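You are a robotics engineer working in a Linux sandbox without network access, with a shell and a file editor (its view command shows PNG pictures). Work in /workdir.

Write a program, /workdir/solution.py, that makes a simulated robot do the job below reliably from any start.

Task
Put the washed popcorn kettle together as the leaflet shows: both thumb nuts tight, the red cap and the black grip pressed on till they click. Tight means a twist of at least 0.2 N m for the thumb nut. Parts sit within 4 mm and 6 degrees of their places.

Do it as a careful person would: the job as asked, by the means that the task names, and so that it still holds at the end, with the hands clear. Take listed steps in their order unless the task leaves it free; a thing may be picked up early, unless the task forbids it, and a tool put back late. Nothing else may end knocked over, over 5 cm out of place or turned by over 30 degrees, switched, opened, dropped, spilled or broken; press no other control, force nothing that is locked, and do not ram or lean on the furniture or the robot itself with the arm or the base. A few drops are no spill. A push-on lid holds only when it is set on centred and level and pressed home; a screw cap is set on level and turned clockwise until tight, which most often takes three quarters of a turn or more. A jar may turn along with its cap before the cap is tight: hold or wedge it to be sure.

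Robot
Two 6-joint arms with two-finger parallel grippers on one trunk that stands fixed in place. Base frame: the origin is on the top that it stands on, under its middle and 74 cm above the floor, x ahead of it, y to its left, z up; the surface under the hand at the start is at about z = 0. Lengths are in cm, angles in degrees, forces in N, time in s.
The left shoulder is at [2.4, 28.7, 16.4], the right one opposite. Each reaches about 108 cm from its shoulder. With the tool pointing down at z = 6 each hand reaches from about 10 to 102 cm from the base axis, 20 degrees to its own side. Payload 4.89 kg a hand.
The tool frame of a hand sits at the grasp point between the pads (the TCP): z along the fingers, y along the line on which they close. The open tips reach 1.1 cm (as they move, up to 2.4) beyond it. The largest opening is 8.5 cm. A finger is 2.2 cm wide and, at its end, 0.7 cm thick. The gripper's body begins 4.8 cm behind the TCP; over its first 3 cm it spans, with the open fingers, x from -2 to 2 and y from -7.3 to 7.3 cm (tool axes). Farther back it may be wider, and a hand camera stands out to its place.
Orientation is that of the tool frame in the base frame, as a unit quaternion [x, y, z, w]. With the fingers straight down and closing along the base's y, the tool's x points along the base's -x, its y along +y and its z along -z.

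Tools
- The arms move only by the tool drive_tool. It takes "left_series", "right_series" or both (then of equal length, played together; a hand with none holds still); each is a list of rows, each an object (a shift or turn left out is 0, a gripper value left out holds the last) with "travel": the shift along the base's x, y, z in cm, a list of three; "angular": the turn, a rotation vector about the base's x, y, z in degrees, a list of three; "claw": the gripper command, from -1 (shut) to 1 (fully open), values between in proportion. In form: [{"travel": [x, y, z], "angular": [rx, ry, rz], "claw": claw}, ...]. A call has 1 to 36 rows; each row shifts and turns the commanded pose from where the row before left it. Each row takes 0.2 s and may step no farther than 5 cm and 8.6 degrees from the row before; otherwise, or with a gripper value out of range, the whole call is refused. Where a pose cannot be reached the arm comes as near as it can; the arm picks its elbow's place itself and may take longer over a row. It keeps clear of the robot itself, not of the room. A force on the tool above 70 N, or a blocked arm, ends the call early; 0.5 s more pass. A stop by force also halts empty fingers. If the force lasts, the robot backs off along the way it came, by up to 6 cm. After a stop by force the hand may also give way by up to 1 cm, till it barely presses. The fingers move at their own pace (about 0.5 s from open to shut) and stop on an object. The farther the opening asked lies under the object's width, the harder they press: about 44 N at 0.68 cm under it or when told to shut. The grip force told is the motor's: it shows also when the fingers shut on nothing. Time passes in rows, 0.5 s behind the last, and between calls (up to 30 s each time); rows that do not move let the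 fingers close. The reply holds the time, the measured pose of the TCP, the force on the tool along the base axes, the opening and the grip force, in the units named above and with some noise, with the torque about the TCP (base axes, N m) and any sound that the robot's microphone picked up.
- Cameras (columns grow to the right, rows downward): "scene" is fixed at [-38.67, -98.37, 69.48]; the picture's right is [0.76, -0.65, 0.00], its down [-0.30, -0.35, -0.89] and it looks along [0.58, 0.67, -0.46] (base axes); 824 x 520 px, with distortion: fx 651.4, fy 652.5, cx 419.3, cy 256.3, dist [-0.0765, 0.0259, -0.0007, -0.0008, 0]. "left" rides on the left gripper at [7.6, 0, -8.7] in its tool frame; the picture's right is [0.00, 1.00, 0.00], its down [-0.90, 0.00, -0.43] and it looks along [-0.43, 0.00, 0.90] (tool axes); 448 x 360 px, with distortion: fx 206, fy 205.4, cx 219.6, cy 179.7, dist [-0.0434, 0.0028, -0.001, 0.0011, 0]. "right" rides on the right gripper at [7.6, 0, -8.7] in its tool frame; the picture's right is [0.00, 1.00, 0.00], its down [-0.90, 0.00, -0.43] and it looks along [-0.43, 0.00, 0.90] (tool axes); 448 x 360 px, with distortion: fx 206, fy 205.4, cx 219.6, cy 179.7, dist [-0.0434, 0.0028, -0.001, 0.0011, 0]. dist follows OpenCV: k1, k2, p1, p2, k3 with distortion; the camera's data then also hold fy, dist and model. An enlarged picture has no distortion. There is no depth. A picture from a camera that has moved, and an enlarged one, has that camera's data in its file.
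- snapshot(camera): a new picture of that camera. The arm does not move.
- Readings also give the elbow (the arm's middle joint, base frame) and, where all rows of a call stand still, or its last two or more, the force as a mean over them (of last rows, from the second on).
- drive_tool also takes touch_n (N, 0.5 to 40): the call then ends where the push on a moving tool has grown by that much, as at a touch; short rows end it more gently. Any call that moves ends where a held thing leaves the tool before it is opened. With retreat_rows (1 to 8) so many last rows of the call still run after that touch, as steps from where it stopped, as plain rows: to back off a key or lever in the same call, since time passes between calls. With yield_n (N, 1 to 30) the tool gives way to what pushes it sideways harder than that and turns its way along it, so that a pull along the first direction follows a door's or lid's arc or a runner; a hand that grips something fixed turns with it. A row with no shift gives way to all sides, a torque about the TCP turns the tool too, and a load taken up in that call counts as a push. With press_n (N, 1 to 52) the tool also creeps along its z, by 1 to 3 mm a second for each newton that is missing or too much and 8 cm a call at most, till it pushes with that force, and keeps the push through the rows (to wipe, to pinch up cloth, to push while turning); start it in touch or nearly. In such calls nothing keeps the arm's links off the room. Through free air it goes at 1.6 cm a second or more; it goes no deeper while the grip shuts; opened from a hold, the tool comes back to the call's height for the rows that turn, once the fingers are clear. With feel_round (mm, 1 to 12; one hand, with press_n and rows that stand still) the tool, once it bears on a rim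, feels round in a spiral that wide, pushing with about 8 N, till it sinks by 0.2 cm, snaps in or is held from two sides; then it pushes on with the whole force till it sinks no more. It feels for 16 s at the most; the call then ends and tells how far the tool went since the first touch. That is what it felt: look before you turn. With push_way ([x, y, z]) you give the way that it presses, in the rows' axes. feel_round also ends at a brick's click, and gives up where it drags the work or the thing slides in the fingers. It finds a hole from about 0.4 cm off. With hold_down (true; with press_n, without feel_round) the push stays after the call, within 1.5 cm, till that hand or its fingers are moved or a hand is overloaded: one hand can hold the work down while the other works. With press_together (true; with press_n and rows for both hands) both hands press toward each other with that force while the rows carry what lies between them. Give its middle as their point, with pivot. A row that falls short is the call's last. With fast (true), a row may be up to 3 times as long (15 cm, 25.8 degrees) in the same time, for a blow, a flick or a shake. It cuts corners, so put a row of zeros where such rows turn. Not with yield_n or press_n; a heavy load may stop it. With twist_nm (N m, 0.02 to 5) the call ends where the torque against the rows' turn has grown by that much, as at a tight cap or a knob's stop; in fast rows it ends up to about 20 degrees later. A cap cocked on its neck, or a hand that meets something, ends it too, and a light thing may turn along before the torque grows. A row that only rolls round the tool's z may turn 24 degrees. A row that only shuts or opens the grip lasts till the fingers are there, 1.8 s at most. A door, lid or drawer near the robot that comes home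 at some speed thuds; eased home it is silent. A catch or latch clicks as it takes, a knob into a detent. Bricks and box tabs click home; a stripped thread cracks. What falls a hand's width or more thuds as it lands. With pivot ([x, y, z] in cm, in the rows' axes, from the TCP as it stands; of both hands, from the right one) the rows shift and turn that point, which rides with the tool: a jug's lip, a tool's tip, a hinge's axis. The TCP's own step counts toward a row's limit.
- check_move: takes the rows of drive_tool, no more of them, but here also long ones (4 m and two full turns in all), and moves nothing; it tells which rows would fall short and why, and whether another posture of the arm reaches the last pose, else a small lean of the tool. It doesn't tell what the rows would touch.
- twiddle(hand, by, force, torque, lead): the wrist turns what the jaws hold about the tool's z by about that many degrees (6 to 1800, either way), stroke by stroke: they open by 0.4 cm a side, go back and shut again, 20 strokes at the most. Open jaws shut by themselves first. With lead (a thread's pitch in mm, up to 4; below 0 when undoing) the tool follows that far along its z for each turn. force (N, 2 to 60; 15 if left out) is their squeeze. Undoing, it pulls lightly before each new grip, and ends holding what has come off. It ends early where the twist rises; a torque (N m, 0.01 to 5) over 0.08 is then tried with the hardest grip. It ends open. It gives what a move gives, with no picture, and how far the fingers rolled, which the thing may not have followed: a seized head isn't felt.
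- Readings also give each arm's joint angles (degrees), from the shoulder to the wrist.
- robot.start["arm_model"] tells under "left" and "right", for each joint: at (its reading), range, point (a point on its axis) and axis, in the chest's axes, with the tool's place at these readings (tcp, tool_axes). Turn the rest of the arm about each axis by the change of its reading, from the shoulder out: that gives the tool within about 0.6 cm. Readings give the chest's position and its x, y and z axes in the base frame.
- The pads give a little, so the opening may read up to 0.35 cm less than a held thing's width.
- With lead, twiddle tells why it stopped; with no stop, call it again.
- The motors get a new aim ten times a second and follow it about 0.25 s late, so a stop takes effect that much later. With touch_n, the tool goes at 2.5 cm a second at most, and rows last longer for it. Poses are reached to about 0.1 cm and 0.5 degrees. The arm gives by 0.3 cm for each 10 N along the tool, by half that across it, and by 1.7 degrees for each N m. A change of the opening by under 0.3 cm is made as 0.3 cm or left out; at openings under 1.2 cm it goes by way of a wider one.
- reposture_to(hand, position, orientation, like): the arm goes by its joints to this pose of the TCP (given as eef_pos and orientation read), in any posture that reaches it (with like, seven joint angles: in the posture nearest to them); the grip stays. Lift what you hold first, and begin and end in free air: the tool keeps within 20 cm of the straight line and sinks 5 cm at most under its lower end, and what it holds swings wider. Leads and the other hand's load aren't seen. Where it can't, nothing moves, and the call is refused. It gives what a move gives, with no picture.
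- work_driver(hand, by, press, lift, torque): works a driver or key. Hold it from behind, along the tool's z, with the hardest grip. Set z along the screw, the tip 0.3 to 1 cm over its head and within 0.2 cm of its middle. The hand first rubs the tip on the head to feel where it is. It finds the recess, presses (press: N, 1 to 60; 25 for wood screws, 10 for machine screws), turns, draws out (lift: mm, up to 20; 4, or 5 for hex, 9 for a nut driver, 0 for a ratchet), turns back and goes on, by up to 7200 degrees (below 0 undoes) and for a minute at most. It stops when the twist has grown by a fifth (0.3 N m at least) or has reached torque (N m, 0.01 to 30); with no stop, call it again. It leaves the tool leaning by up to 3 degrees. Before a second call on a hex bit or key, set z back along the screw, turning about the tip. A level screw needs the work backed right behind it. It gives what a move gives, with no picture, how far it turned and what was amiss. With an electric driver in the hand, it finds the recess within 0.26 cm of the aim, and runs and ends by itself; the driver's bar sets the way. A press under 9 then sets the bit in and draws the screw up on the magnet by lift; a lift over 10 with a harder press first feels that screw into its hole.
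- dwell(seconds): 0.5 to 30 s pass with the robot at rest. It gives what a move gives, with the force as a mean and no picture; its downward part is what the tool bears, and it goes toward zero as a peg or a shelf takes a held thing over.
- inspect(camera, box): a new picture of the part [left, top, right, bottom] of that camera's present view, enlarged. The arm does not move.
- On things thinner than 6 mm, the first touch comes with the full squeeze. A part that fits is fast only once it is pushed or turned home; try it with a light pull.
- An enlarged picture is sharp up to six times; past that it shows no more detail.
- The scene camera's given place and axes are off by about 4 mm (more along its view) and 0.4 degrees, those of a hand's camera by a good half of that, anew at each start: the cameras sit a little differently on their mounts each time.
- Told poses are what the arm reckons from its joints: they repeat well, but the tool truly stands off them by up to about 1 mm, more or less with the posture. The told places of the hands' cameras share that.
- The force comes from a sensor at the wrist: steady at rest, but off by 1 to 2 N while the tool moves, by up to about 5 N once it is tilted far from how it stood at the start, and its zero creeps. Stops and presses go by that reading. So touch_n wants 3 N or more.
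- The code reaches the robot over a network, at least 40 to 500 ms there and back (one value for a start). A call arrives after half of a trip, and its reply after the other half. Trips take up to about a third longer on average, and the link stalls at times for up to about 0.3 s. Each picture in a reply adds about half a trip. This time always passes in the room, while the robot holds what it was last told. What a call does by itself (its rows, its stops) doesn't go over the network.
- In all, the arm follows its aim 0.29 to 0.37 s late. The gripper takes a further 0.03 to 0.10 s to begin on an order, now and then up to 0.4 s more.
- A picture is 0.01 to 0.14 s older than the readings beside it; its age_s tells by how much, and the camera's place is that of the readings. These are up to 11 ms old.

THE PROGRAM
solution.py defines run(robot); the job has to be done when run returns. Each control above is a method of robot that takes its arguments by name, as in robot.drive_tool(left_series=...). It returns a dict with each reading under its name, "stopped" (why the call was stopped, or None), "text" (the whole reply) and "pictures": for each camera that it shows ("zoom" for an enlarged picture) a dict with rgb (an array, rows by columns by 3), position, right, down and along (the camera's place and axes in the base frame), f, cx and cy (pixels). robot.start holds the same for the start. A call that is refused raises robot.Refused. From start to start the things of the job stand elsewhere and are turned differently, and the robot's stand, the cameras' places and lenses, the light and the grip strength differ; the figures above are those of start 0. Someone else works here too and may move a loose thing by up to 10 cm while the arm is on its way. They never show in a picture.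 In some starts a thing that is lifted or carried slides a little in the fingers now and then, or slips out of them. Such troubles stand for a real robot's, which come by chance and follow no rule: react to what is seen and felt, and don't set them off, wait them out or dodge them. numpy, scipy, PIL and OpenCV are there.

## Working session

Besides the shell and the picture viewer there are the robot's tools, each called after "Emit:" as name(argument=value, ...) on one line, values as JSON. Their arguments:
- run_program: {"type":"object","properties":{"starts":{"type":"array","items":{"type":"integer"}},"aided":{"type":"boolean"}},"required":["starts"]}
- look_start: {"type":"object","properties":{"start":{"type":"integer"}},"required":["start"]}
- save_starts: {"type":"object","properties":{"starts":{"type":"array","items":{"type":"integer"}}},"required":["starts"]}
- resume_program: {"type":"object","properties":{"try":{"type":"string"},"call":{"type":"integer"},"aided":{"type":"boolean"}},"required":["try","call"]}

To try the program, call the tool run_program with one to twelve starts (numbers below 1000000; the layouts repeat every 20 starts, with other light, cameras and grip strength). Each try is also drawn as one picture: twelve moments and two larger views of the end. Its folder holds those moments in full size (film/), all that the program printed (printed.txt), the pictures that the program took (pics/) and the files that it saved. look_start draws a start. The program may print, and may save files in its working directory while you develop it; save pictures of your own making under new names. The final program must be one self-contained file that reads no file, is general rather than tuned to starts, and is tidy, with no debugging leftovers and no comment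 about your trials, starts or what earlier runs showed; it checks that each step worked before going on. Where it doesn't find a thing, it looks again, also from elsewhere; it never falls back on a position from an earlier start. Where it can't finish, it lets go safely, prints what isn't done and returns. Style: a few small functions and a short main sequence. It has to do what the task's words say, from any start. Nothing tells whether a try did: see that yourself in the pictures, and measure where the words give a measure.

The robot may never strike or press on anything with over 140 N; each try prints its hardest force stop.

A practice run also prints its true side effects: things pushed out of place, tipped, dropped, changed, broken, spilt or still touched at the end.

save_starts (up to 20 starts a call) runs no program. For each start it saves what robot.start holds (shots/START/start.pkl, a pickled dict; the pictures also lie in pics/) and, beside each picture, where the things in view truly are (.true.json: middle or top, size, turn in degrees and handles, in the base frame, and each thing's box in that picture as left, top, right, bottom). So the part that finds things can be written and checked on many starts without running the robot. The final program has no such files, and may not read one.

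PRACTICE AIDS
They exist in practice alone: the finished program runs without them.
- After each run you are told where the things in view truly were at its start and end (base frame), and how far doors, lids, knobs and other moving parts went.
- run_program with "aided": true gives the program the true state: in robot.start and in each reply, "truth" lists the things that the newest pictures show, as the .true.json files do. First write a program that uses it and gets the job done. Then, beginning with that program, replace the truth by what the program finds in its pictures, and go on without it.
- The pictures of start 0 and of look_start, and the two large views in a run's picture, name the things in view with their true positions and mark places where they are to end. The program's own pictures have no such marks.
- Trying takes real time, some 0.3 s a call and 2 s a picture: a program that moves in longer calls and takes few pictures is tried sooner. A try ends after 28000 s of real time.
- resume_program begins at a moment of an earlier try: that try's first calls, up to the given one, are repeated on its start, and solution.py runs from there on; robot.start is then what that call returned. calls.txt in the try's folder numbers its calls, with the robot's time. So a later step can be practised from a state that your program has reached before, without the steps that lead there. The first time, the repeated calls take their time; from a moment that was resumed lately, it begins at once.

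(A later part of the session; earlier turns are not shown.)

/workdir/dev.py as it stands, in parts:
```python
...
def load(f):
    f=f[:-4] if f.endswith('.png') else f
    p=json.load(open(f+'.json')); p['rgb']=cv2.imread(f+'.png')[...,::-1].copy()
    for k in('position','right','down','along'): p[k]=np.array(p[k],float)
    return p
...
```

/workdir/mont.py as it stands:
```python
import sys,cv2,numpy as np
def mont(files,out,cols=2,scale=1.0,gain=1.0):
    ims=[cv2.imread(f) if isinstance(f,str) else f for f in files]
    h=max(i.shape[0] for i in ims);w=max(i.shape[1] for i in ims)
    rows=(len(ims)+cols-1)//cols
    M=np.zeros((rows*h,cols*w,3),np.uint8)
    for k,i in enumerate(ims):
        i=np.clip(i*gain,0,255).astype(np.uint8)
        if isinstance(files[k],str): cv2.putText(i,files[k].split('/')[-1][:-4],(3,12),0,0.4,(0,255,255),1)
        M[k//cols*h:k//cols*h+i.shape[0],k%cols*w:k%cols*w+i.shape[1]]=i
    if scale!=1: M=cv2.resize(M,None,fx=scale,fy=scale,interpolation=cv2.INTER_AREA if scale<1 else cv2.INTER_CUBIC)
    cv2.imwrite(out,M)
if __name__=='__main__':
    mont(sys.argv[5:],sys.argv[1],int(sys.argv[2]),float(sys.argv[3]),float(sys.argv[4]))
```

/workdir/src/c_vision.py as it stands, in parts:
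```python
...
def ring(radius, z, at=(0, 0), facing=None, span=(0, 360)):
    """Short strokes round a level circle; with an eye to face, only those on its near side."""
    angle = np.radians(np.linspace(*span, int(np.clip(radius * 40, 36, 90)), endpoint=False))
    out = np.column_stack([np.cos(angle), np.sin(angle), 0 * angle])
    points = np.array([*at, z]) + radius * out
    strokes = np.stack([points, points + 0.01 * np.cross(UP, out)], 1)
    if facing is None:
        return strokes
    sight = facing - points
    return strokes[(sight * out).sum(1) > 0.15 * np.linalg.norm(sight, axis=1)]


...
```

View /workdir/start0/pics/000_scene.png

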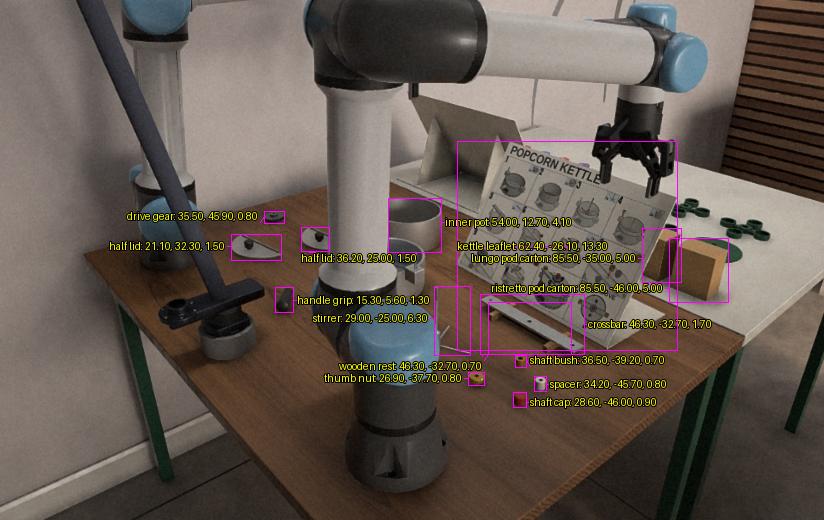

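```bash
cd /workdir && ls runs | head -50; ls pics | head -80; ls runs/004_start0/pics runs/005_start0/pics runs/003_start0/pics 2>/dev/null | grep png; cat mklay.py; python3 -c "
import json;L=json.load(open('layouts.json'));print(type(L));print(json.dumps(L['0'] if isinstance(L,dict) else L[0])[:3000])"
```

```text
002_start0
003_start0
004_start0
005_start0
006_start0
007_start20
007_start21
007_start22
007_start23
007_start24
007_start25
007_start26
007_start27
007_start28
007_start29
008_start30
008_start31
008_start32
008_start33
008_start34
008_start35
008_start36
008_start37
008_start38
008_start39
009_start0
010_start0
011_start0
012_start40
012_start45
000_left.png
000_right.png
000_scene.png
002_zoom.png
003_zoom.png
004_zoom.png
005_zoom.png
006_zoom.png
007_zoom.png
008_zoom.png
009_zoom.png
010_zoom.png
012_zoom.png
013_zoom.png
014_zoom.png
000_left.png
000_right.png
000_scene.png
002_right.png
004_right.png
007_right.png
008_zoom.png
009_zoom.png
010_zoom.png
011_zoom.png
015_right.png
016_zoom.png
017_zoom.png
022_right.png
024_right.png
025_zoom.png
000_left.png
000_right.png
000_scene.png
003_left.png
004_zoom.png
007_zoom.png
010_left.png
011_zoom.png
014_left.png
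015_zoom.png
017_zoom.png
022_left.png
023_zoom.png
028_left.png
029_zoom.png
034_left.png
035_zoom.png
040_left.png
041_zoom.png
047_right.png
048_zoom.png
049_zoom.png
053_right.png
054_zoom.png
055_zoom.png
import pickle,glob,json,numpy as np,cv2
from mont import mont
LAY={}
for d in sorted(glob.glob('runs/00[78]_start*')):
    s=int(d.split('start')[1])%20; th={}
    for r in pickle.load(open(d+'/survey.pkl','rb')):
        for t in r.get('truth',[]): th[(t['name'],tuple(t['centre']))]=t
    LAY[s]=[dict(name=t['name'],c=t['centre'],yaw=t['yaw']) for t in th.values()]
json.dump(LAY,open('layouts.json','w'))
ims=[]
for s,th in sorted(LAY.items()):
    im=np.full((270,420,3),255,np.uint8); P=lambda x,y:(int(210-3*y),int(240-3*x))
    names=[t['name'] for t in th]
    print(s,[ (n,names.count(n)) for n,k in(('spacer',2),('thumb nut',2),('half lid',2),('shaft cap',1),('shaft bush',1),('drive gear',1),('handle grip',1),('kettle shell',1)) if names.count(n)!=k],end='; ')
    for y in(42,-42): cv2.circle(im,P(6,y),23,(90,90,90),-1);cv2.circle(im,P(6,y),72,(190,190,190),1)
    cv2.circle(im,P(-2,0),15,(90,90,90),-1)
    for t in th:
        x,y,_=t['c'];n=t['name'];a=np.radians(t['yaw']);u=np.array([np.cos(a),np.sin(a)]);v=np.array([-u[1],u[0]]);c=np.array([x,y])
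        def rect(l,w,col): cv2.polylines(im,[np.array([P(*(c+i*l/2*u+j*w/2*v)) for i,j in((1,1),(1,-1),(-1,-1),(-1,1))])],True,col,1)
        if n=='inner pot': cv2.circle(im,P(x,y),24,(0,0,0),1)
        if n=='kettle shell': cv2.circle(im,P(x+2.8,y),26,(200,0,0),1); rect(23.4,23,(255,200,200)); cv2.line(im,P(-10,y+64.5),P(80,y+64.5),(0,0,0),2)
        if n=='stirrer':
            for w in(u,v): cv2.line(im,P(*(c-6.8*w)),P(*(c+6.8*w)),(0,0,0),1)
        if n=='crossbar': rect(23.6,3,(0,0,0))
        if n=='kettle leaflet': rect(42,19.3,(0,150,0))
        if n=='half lid': rect(16.1,6.6,(200,100,0))
        if n=='handle grip': cv2.line(im,P(*(c-3.5*v)),P(*(c+3.5*v)),(0,0,0),6)
        for k,r,col in(('spacer',3,(200,200,0)),('thumb nut',4,(0,160,230)),('shaft bush',3,(0,120,120)),('shaft cap',3,(0,0,255)),('drive gear',7,(120,120,120))):
            if n==k: cv2.circle(im,P(x,y),r,col,-1)
    cv2.putText(im,str(s),(380,20),0,.6,(0,0,0),2); cv2.rectangle(im,(0,0),(419,269),(0,0,0),1)
    ims.append(im)
mont(ims,'/tmp/a.png',4)
<class 'dict'>
[{"name": "inner pot", "c": [54.0, 12.7, 4.1], "yaw": -177.0}, {"name": "stirrer", "c": [29.0, -25.0, 6.3], "yaw": -65.0}, {"name": "crossbar", "c": [46.3, -32.7, 1.7], "yaw": -91.0}, {"name": "spacer", "c": [34.2, -45.7, 0.8], "yaw": 179.0}, {"name": "half lid", "c": [21.1, 32.3, 1.5], "yaw": -81.0}, {"name": "spacer", "c": [17.4, -18.5, 0.8], "yaw": 4.0}, {"name": "half lid", "c": [36.2, 25.0, 1.5], "yaw": -83.0}, {"name": "shaft bush", "c": [36.5, -39.2, 0.7], "yaw": 169.0}, {"name": "drive gear", "c": [35.5, 45.9, 0.8], "yaw": 143.0}, {"name": "thumb nut", "c": [26.9, -37.7, 0.8], "yaw": -99.0}, {"name": "shaft cap", "c": [28.6, -46.0, 0.9], "yaw": 119.0}, {"name": "handle grip", "c": [15.3, 5.6, 1.3], "yaw": 49.0}, {"name": "kettle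 leaflet", "c": [62.4, -26.1, 13.3], "yaw": -92.0}, {"name": "wooden rest", "c": [46.3, -32.7, 0.7], "yaw": -91.0}, {"name": "kettle shell", "c": [32.2, -2.0, 6.2], "yaw": -90.0}, {"name": "thumb nut", "c": [9.9, -32.0, 0.8], "yaw": -21.0}]
```

```bash
cd /workdir && python3 mklay.py >/dev/null; cp /tmp/a.png /tmp/lay.png; python3 mont.py /tmp/b.png 4 1 1.3 runs/003_start0/pics/00[2-9]_zoom.png runs/003_start0/pics/01*_zoom.png; python3 mont.py /tmp/c.png 4 1 1.3 runs/005_start0/pics/*zoom.png
```

```text
(no output)
```

View /tmp/b.png

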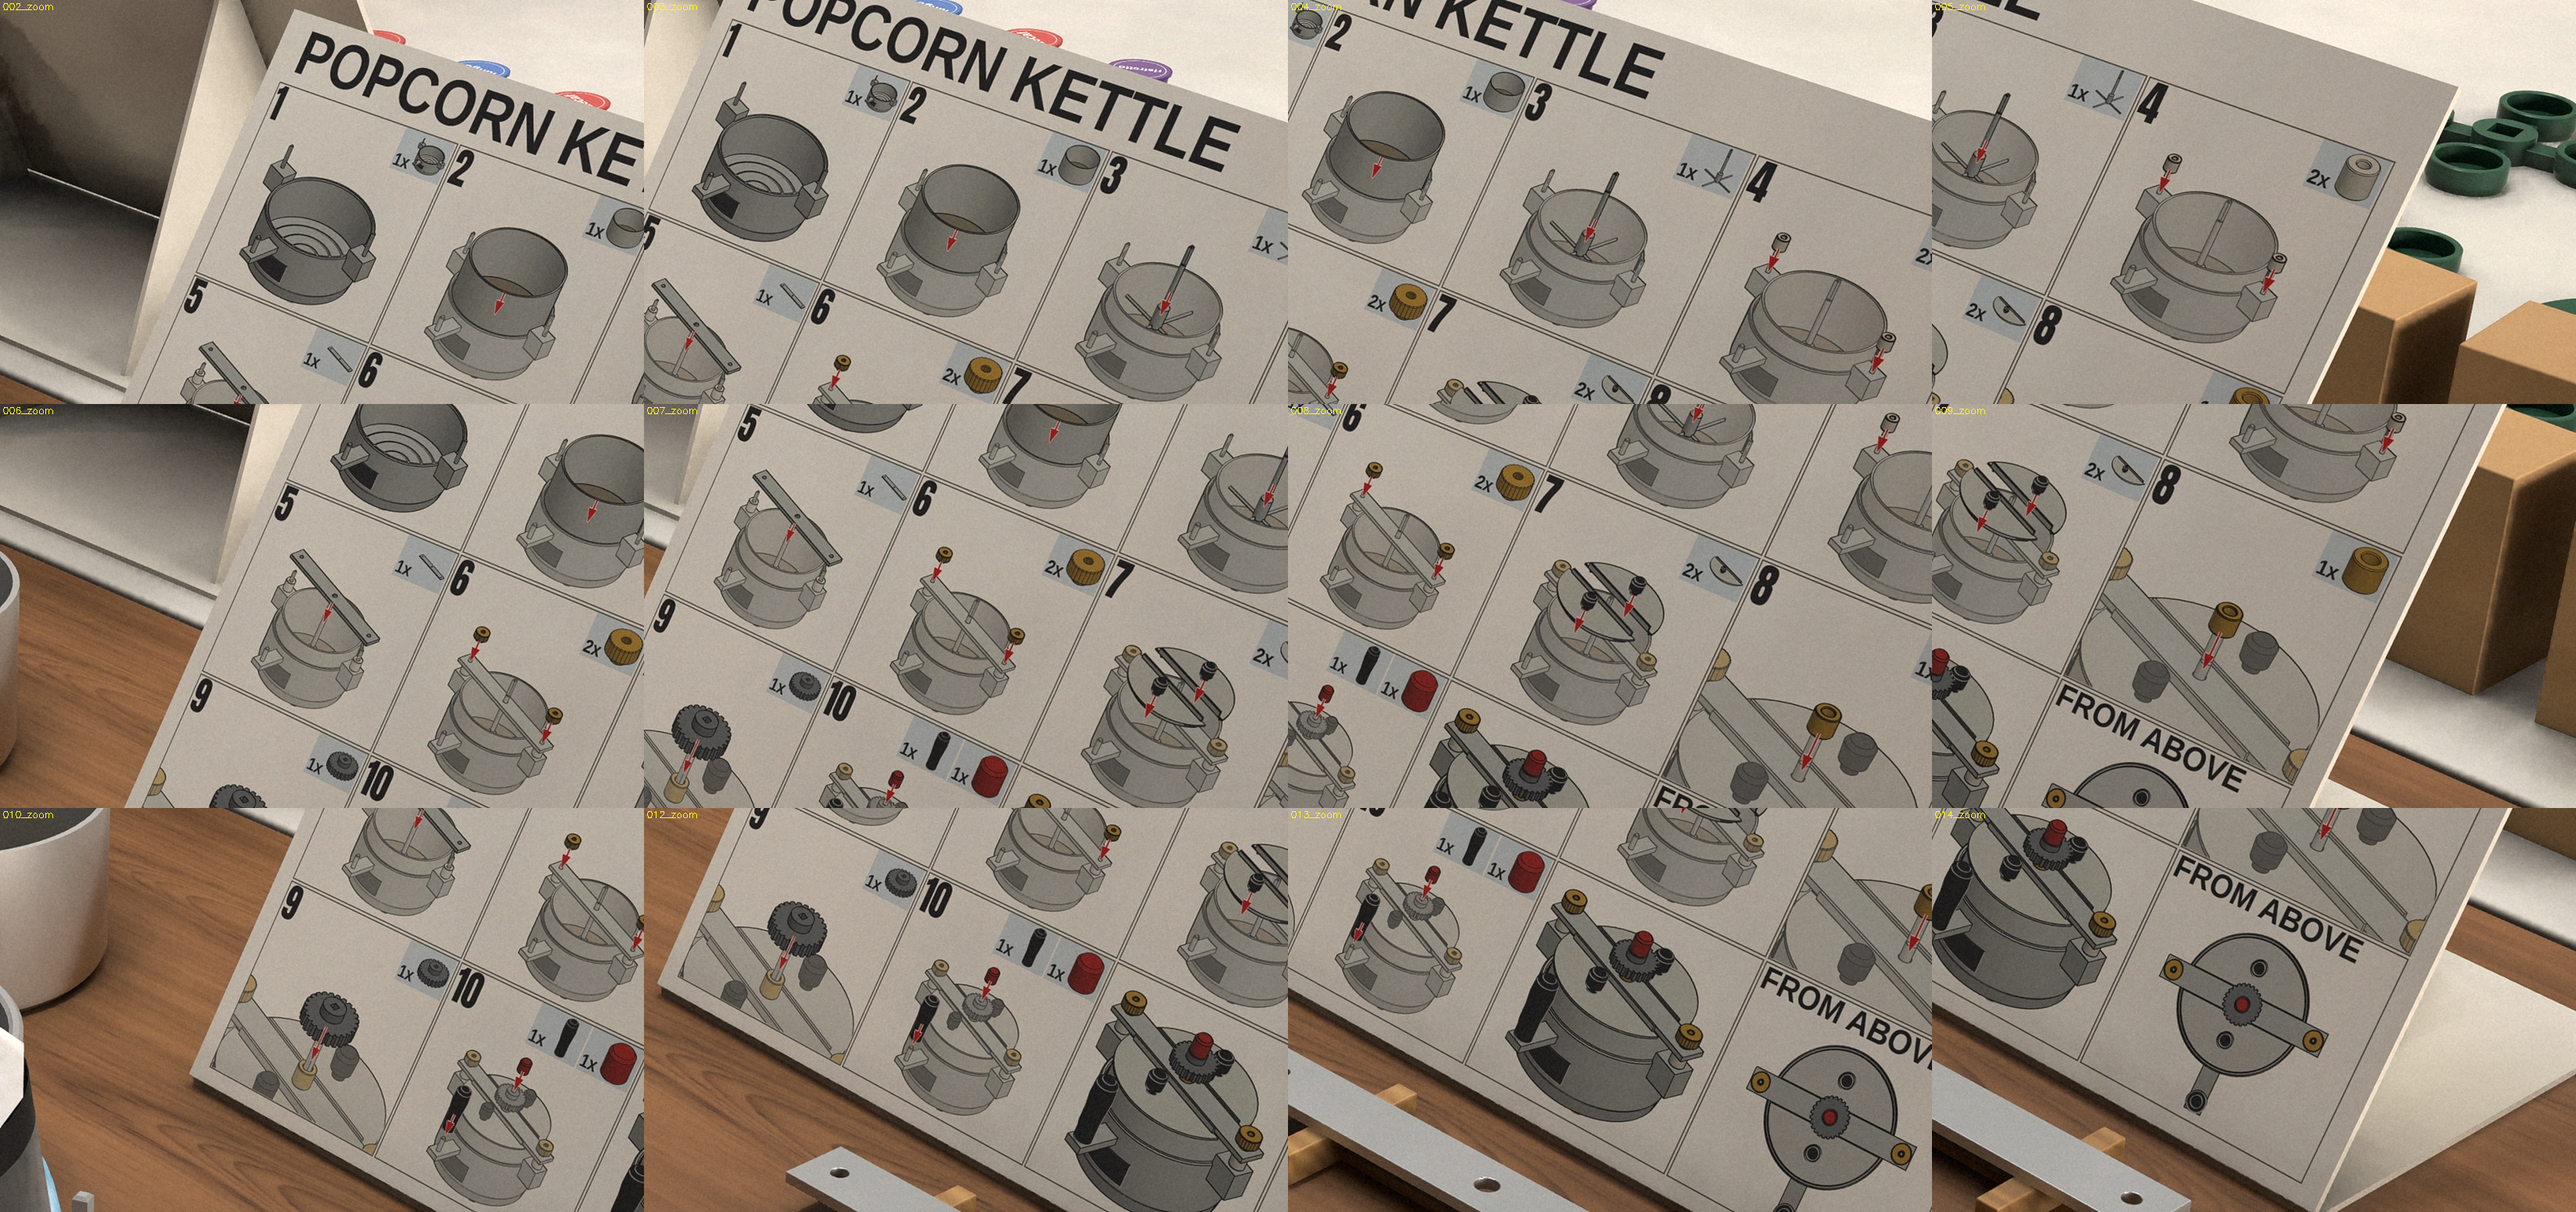

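View /tmp/c.png

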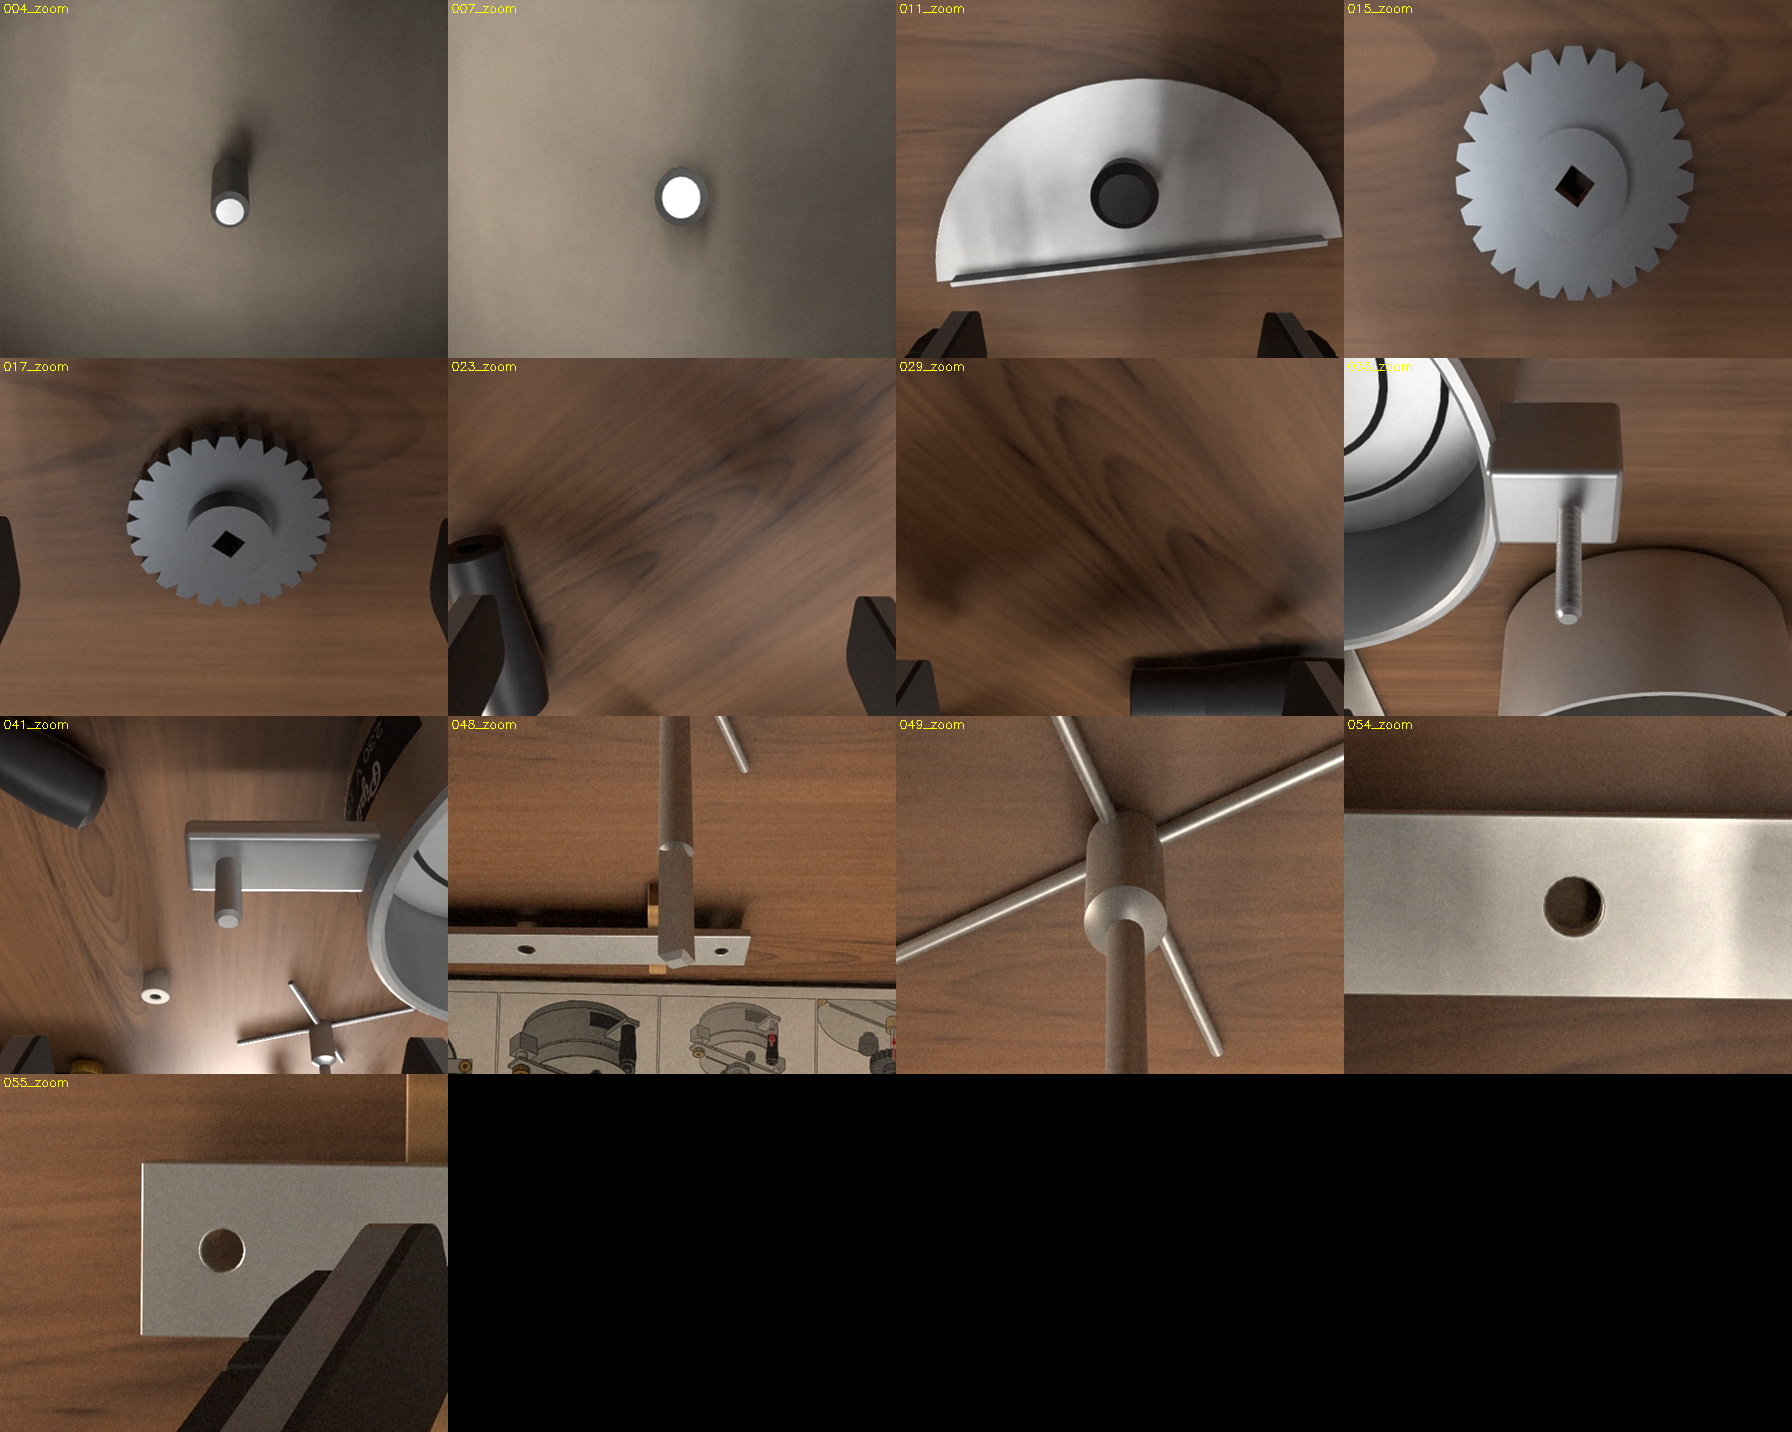

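View /tmp/lay.png

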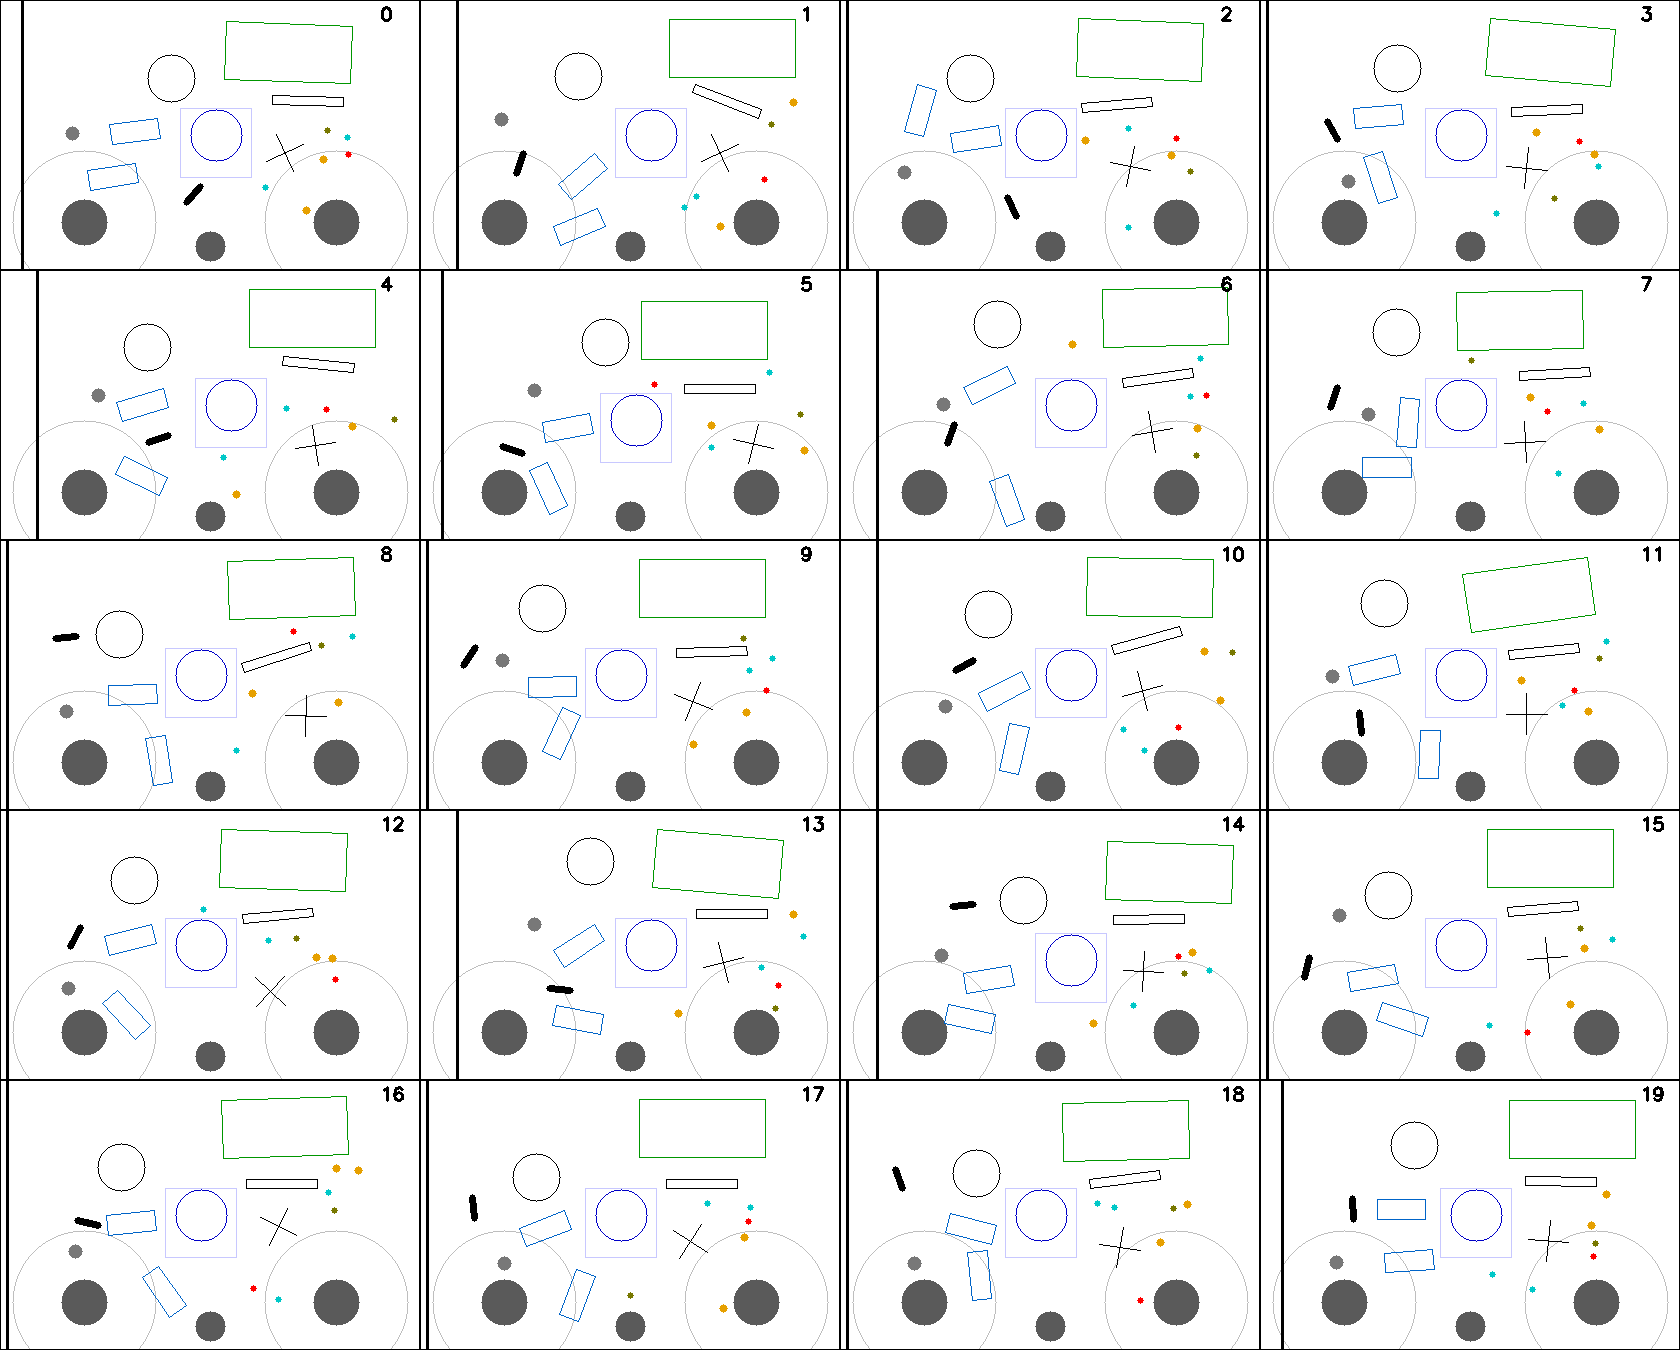

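```bash
cd /workdir && python3 - <<'E'
import pickle,numpy as np
for s in range(0,20,3):
    r=pickle.load(open(f'shots/{s}/start.pkl','rb'))
    print(s,r['chest position'],r['chest axes'],r['left_eef_pos'],r['right_eef_pos'],r['right_joint angles'])
print(r.keys()); print(r['arm_model']['right'])
E
nproc; free -g; ls runs/012_start40; tail -5 runs/012_start40/calls.txt | cut -c1-250
```

```text
0 [-0.01, -0.02, 16.41] [[1.0, 0.0, 0.0], [0.0, 1.0, 0.0], [0.0, 0.0, 1.0]] [53.99, 15.3, 36.32] [58.69, -41.81, 29.45] [-14.5, 2.8, 0.0, 94.8, 97.6, 90.0, -14.6]
3 [0.01, -0.01, 16.41] [[1.0, 0.0, 0.0], [0.0, 1.0, 0.0], [0.0, 0.0, 1.0]] [47.84, 36.29, 27.75] [53.05, -18.12, 33.63] [12.2, 2.5, 0.0, 89.0, 91.4, 89.9, 12.2]
6 [-0.0, -0.01, 16.38] [[1.0, 0.0, 0.0], [0.0, 1.0, 0.0], [0.0, 0.0, 1.0]] [52.78, 18.94, 26.32] [51.9, -21.31, 36.62] [8.8, -0.9, 0.0, 88.0, 87.2, 90.0, 8.7]
9 [0.0, 0.0, 16.4] [[1.0, 0.0, 0.0], [0.0, 1.0, 0.0], [0.0, 0.0, 1.0]] [64.95, 39.06, 31.34] [52.37, -20.1, 35.72] [10.1, 0.4, 0.0, 88.1, 88.5, 90.0, 10.1]
12 [-0.01, 0.0, 16.4] [[1.0, 0.0, 0.0], [0.0, 1.0, 0.0], [0.0, 0.0, 1.0]] [53.83, 43.27, 35.69] [54.57, -13.23, 30.45] [16.9, 7.8, 0.0, 87.9, 95.8, 90.0, 17.0]
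15 [-0.01, 0.01, 16.4] [[1.0, 0.0, 0.0], [0.0, 1.0, 0.0], [0.0, 0.0, 1.0]] [57.05, 37.17, 34.56] [55.04, -10.87, 30.72] [19.0, 10.0, 0.0, 84.9, 95.0, 89.9, 19.1]
18 [-0.0, -0.02, 16.39] [[1.0, 0.0, 0.0], [0.0, 1.0, 0.0], [0.0, 0.0, 1.0]] [50.33, 38.14, 37.17] [53.13, -18.07, 36.67] [12.3, 2.7, 0.0, 84.4, 87.1, 90.0, 12.2]
dict_keys(['stopped', 'text', 't', 'left_eef_pos', 'left_orientation', 'left_force', 'left_wrist_torque', 'left_width', 'left_grip_force', 'left_joint angles', 'left_elbow', 'right_eef_pos', 'right_orientation', 'right_force', 'right_wrist_torque', 'right_width', 'right_grip_force', 'right_joint angles', 'right_elbow', 'chest position', 'chest axes', 'pictures', 'arm_model'])
{'at': [12.25, 2.66, 0.0, 84.4, 87.08, 90.03, 12.23], 'range': [[-170.0, 170.0], [-95.0, 112.0], [0.0, 0.0], [2.0, 164.0], [-66.0, 273.0], [-170.0, 170.0], [-175.0, 175.0]], 'point': [[6.0, -42.0, 0.0], [3.07, -28.51, 0.0], [3.07, -28.51, 0.0], [7.78, -40.9, 42.46], [46.03, -32.59, 44.47], [43.34, -20.18, 44.47], [53.11, -18.06, 34.48]], 'axis': [[0.0, 0.0, 1.0], [-0.2122, 0.9772, 0.0], [0.0, 0.0, 0.0], [-0.2122, 0.9772, 0.0], [0.2122, -0.9772, 0.0], [-0.9772, -0.2122, -0.0004], [0.0005, -0.0004, -1.0]], 'slides': [False, False, False, False, False, False, False], 'tcp': [53.12, -18.06, 20.27], 'tool_axes': [[-1.0, -0.0004, -0.0005], [-0.0004, 1.0, -0.0004], [0.0005, -0.0004, -1.0]]}
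2
               total        used        free      shared  buff/cache   available
Mem:               3           0           3           0           0           3
Swap:              0           0           0
calls.txt
film
film.png
left.pkl
pics
printed.txt
right.pkl
solution.py
88 77.5 s inspect
89 77.8 s inspect
90 78.1 s inspect
91 78.4 s inspect
92 81.5 s drive_tool
```

```bash
cd /workdir && cat > src/a_base.py <<'E'
import cv2
import numpy as np
from numpy.linalg import inv, norm
from scipy.spatial import cKDTree
from scipy.spatial.transform import Rotation

UP = np.array([0.0, 0.0, 1.0])


class Trouble(Exception):
    """A step did not work out."""


# ---------------------------------------------------------------- poses (4 x 4, cm and degrees)

def pose(place=(0, 0, 0), turn=(0, 0, 0)):
    result = np.eye(4)
    result[:3, :3] = Rotation.from_rotvec(turn, degrees=True).as_matrix()
    result[:3, 3] = place
    return result


def flat(x=0.0, y=0.0, z=0.0, yaw=0.0):
    return pose((x, y, z), (0, 0, yaw))


def pointing(place, yaw=0.0, tilt=0.0):
    """A tool pose with the fingers down; a positive tilt raises the camera's side of the hand."""
    return flat(*place, yaw) @ pose(turn=(0, 180 + tilt, 0))


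def shifted(frame, shift):
    return pose(shift) @ frame


def raised(frame, height):
    return flat(z=height) @ frame


def backed(tool, distance):
    return tool @ flat(z=-distance)


def apply(frame, points):
    return np.asarray(points, float) @ frame[:3, :3].T + frame[:3, 3]


def yaw_of(frame):
    return np.degrees(np.arctan2(frame[1, 0], frame[0, 0]))


def tilt_of(frame):
    return np.degrees(np.arccos(np.clip(frame[2, 2], -1, 1)))


def wrap(angle, period=360):
    return (angle + period / 2) % period - period / 2


def step_between(a, b):
    """The shift and the turn, along the base's axes, that take pose a to pose b."""
    return b[:3, 3] - a[:3, 3], Rotation.from_matrix(b[:3, :3] @ a[:3, :3].T).as_rotvec(degrees=True)


def apart(a, b):
    return norm(a[:2, 3] - b[:2, 3])


E
sed -i 's/np\.linalg\.norm/norm/g' src/c_vision.py
cat > src/b_body.py <<'E'
# ---------------------------------------------------------------- the right arm's build (the left is its mirror image)

SHOULDER = np.array([6.0, -42.0, 16.4])
UPPER_ARM, FOREARM, OFFSET, WRIST, HAND = 42.5, 39.25, 13.4, 10.0, 24.2
JOINT_RANGE = np.array([[-165, -90, 8, -62, 12, -171], [165, 107, 161, 269, 166, 171]])
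FULL_OPENING = 8.52


def dot(a, b):
    return (a * b).sum(-1, keepdims=True)


def joints_for(tools):
    """The joint angles for each tool pose; NaN where it is out of reach."""
    x, z, wrist = tools[:, :3, 0], tools[:, :3, 2], tools[:, :3, 3] - HAND * tools[:, :3, 2] - SHOULDER
    with np.errstate(invalid="ignore"):
        pan = np.arctan2(wrist[:, 1:2], wrist[:, :1]) - np.arcsin(OFFSET / norm(wrist[:, :2], axis=1, keepdims=True))
        ahead = np.hstack([np.cos(pan), np.sin(pan), 0 * pan])
        dip = np.arctan2(-dot(z, ahead), -z[:, 2:])
        link = np.cos(dip) * ahead - np.sin(dip) * UP
        out, high = dot(wrist - WRIST * link, ahead), (wrist - WRIST * link)[:, 2:]
        elbow = np.arccos((out ** 2 + high ** 2 - UPPER_ARM ** 2 - FOREARM ** 2) / (2 * UPPER_ARM * FOREARM))
        lift = np.arctan2(out, high) - np.arctan2(FOREARM * np.sin(elbow), UPPER_ARM + FOREARM * np.cos(elbow))
        swing, roll = np.arccos(dot(z, np.cross(UP, ahead))), np.arctan2(-dot(x, np.cross(z, link)), -dot(x, link))
        middle = JOINT_RANGE.mean(0)
        joints = wrap(np.degrees(np.hstack([pan, lift, elbow, lift + elbow - dip, swing, roll])) - middle) + middle
        joints[~((joints > JOINT_RANGE[0]) & (joints < JOINT_RANGE[1])).all(1)] = np.nan
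    return joints


def linkage(joints):
    """For each posture: the tool's pose, and the arm as balls (x, y, z, radius): upper arm, forearm and wrist."""
    pan, lift, elbow, bend, swing, roll = np.radians(joints).T[..., None]
    ahead = np.hstack([np.cos(pan), np.sin(pan), 0 * pan])
    side, dip = np.cross(UP, ahead), lift + elbow - bend
    a = SHOULDER + 0 * ahead
    b = a + UPPER_ARM * (np.sin(lift) * ahead + np.cos(lift) * UP)
    c = b + FOREARM * (np.sin(lift + elbow) * ahead + np.cos(lift + elbow) * UP)
    link = np.cos(dip) * ahead - np.sin(dip) * UP
    d = c + OFFSET * side + WRIST * link
    z = np.cos(swing) * side - np.sin(swing) * (np.sin(dip) * ahead + np.cos(dip) * UP)
    x = -np.cos(roll) * link - np.sin(roll) * np.cross(z, link)
    tools = np.tile(np.eye(4), (len(joints), 1, 1))
    tools[:, :3] = np.stack([x, np.cross(z, x), z, d + HAND * z], -1)
    links = [[(a - 16 * UP, a - 14 * UP, 7.5, 2), (a - 10 * UP, a + 2 * UP, 6, 4), (a + 8 * side, a + 15.8 * side, 6, 3),
              (a + 13.8 * side, b + 13.8 * side, 5, 10)],
             [(b + 2.7 * side, b + 14.7 * side, 5.5, 3), (b + 0.7 * side, c + 0.7 * side, 4, 9)],
             [(c, c + 12.7 * side, 4.2, 4), (d - 6 * link, d + link, 4.2, 3), (d - 2 * z, d + 7 * z, 4.2, 3)]]
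    balls = [np.concatenate([np.insert(np.linspace(p, q, n, axis=1), 3, radius, axis=2) for p, q, radius, n in group], 1)
             for group in links]
    return tools, balls


def fingertip(opening):
    """How far the fingertips reach beyond the tool point."""
    return np.sqrt(5.75 ** 2 - (opening / 2 - 0.56) ** 2) - 3.3


def hand_balls(opening):
    """The hand as balls in the tool's frame, each with the free space that it should keep."""
    half, tip = opening / 2, fingertip(opening)
    finger = [(x, half + out, tip - back, radius, 0.3) for x in (-0.6, 0.6)
              for out, back, radius in ((0.4, 0.45, 0.5), (0.45, 1.4, 0.55), (0.6, 2.4, 0.7))]
    finger += [(0, half + 1.0, tip - 3.7, 1.4, 0.5), (0, half + 1.9, tip - 5.2, 1.5, 0.8), (0, half / 2 + 3.6, -7.5, 1.8, 1)]
    body = [(0, 0, -9, 4, 1.5), (0, 0, -13, 4, 1.5), (8.3, 0, -9.9, 2, 1.5), (5.5, 0, -11.5, 1.8, 1.5), (-4.1, 0, -10.2, 2.6, 1.5)]
    return np.vstack([finger, np.multiply(finger, (1, -1, 1, 1, 1)), body])


def gap_between(balls, others):
    """For each ball of each posture: the distance to the nearest of the other balls."""
    return (norm(balls[:, :, None, :3] - others[:, None, :, :3], axis=-1) - others[:, None, :, 3]).min(2) - balls[..., 3]


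E
python3 - <<'E'
exec(open('/workdir/src/a_base.py').read()+open('/workdir/src/b_body.py').read())
q=np.array([[12.25, 2.66, 84.4, 87.08, 90.03, 12.23]])
T,b=linkage(q); print(T.round(3),[x.shape for x in b]); print(joints_for(T))
print(pointing((0,0,0),0,30).round(2), fingertip(8.52), fingertip(2))
E
```

```text
[[[ -1.     -0.      0.     53.173]
  [ -0.      1.     -0.    -18.058]
  [ -0.     -0.     -1.     36.671]
  [  0.      0.      0.      1.   ]]] [(1, 19, 4), (1, 12, 4), (1, 10, 4)]
[[12.25  2.66 84.4  87.08 90.03 12.23]]
[[-0.87  0.   -0.5   0.  ]
 [ 0.    1.    0.    0.  ]
 [ 0.5   0.   -0.87  0.  ]
 [ 0.    0.    0.    1.  ]] 1.101420225336363 2.4331405006331392
```

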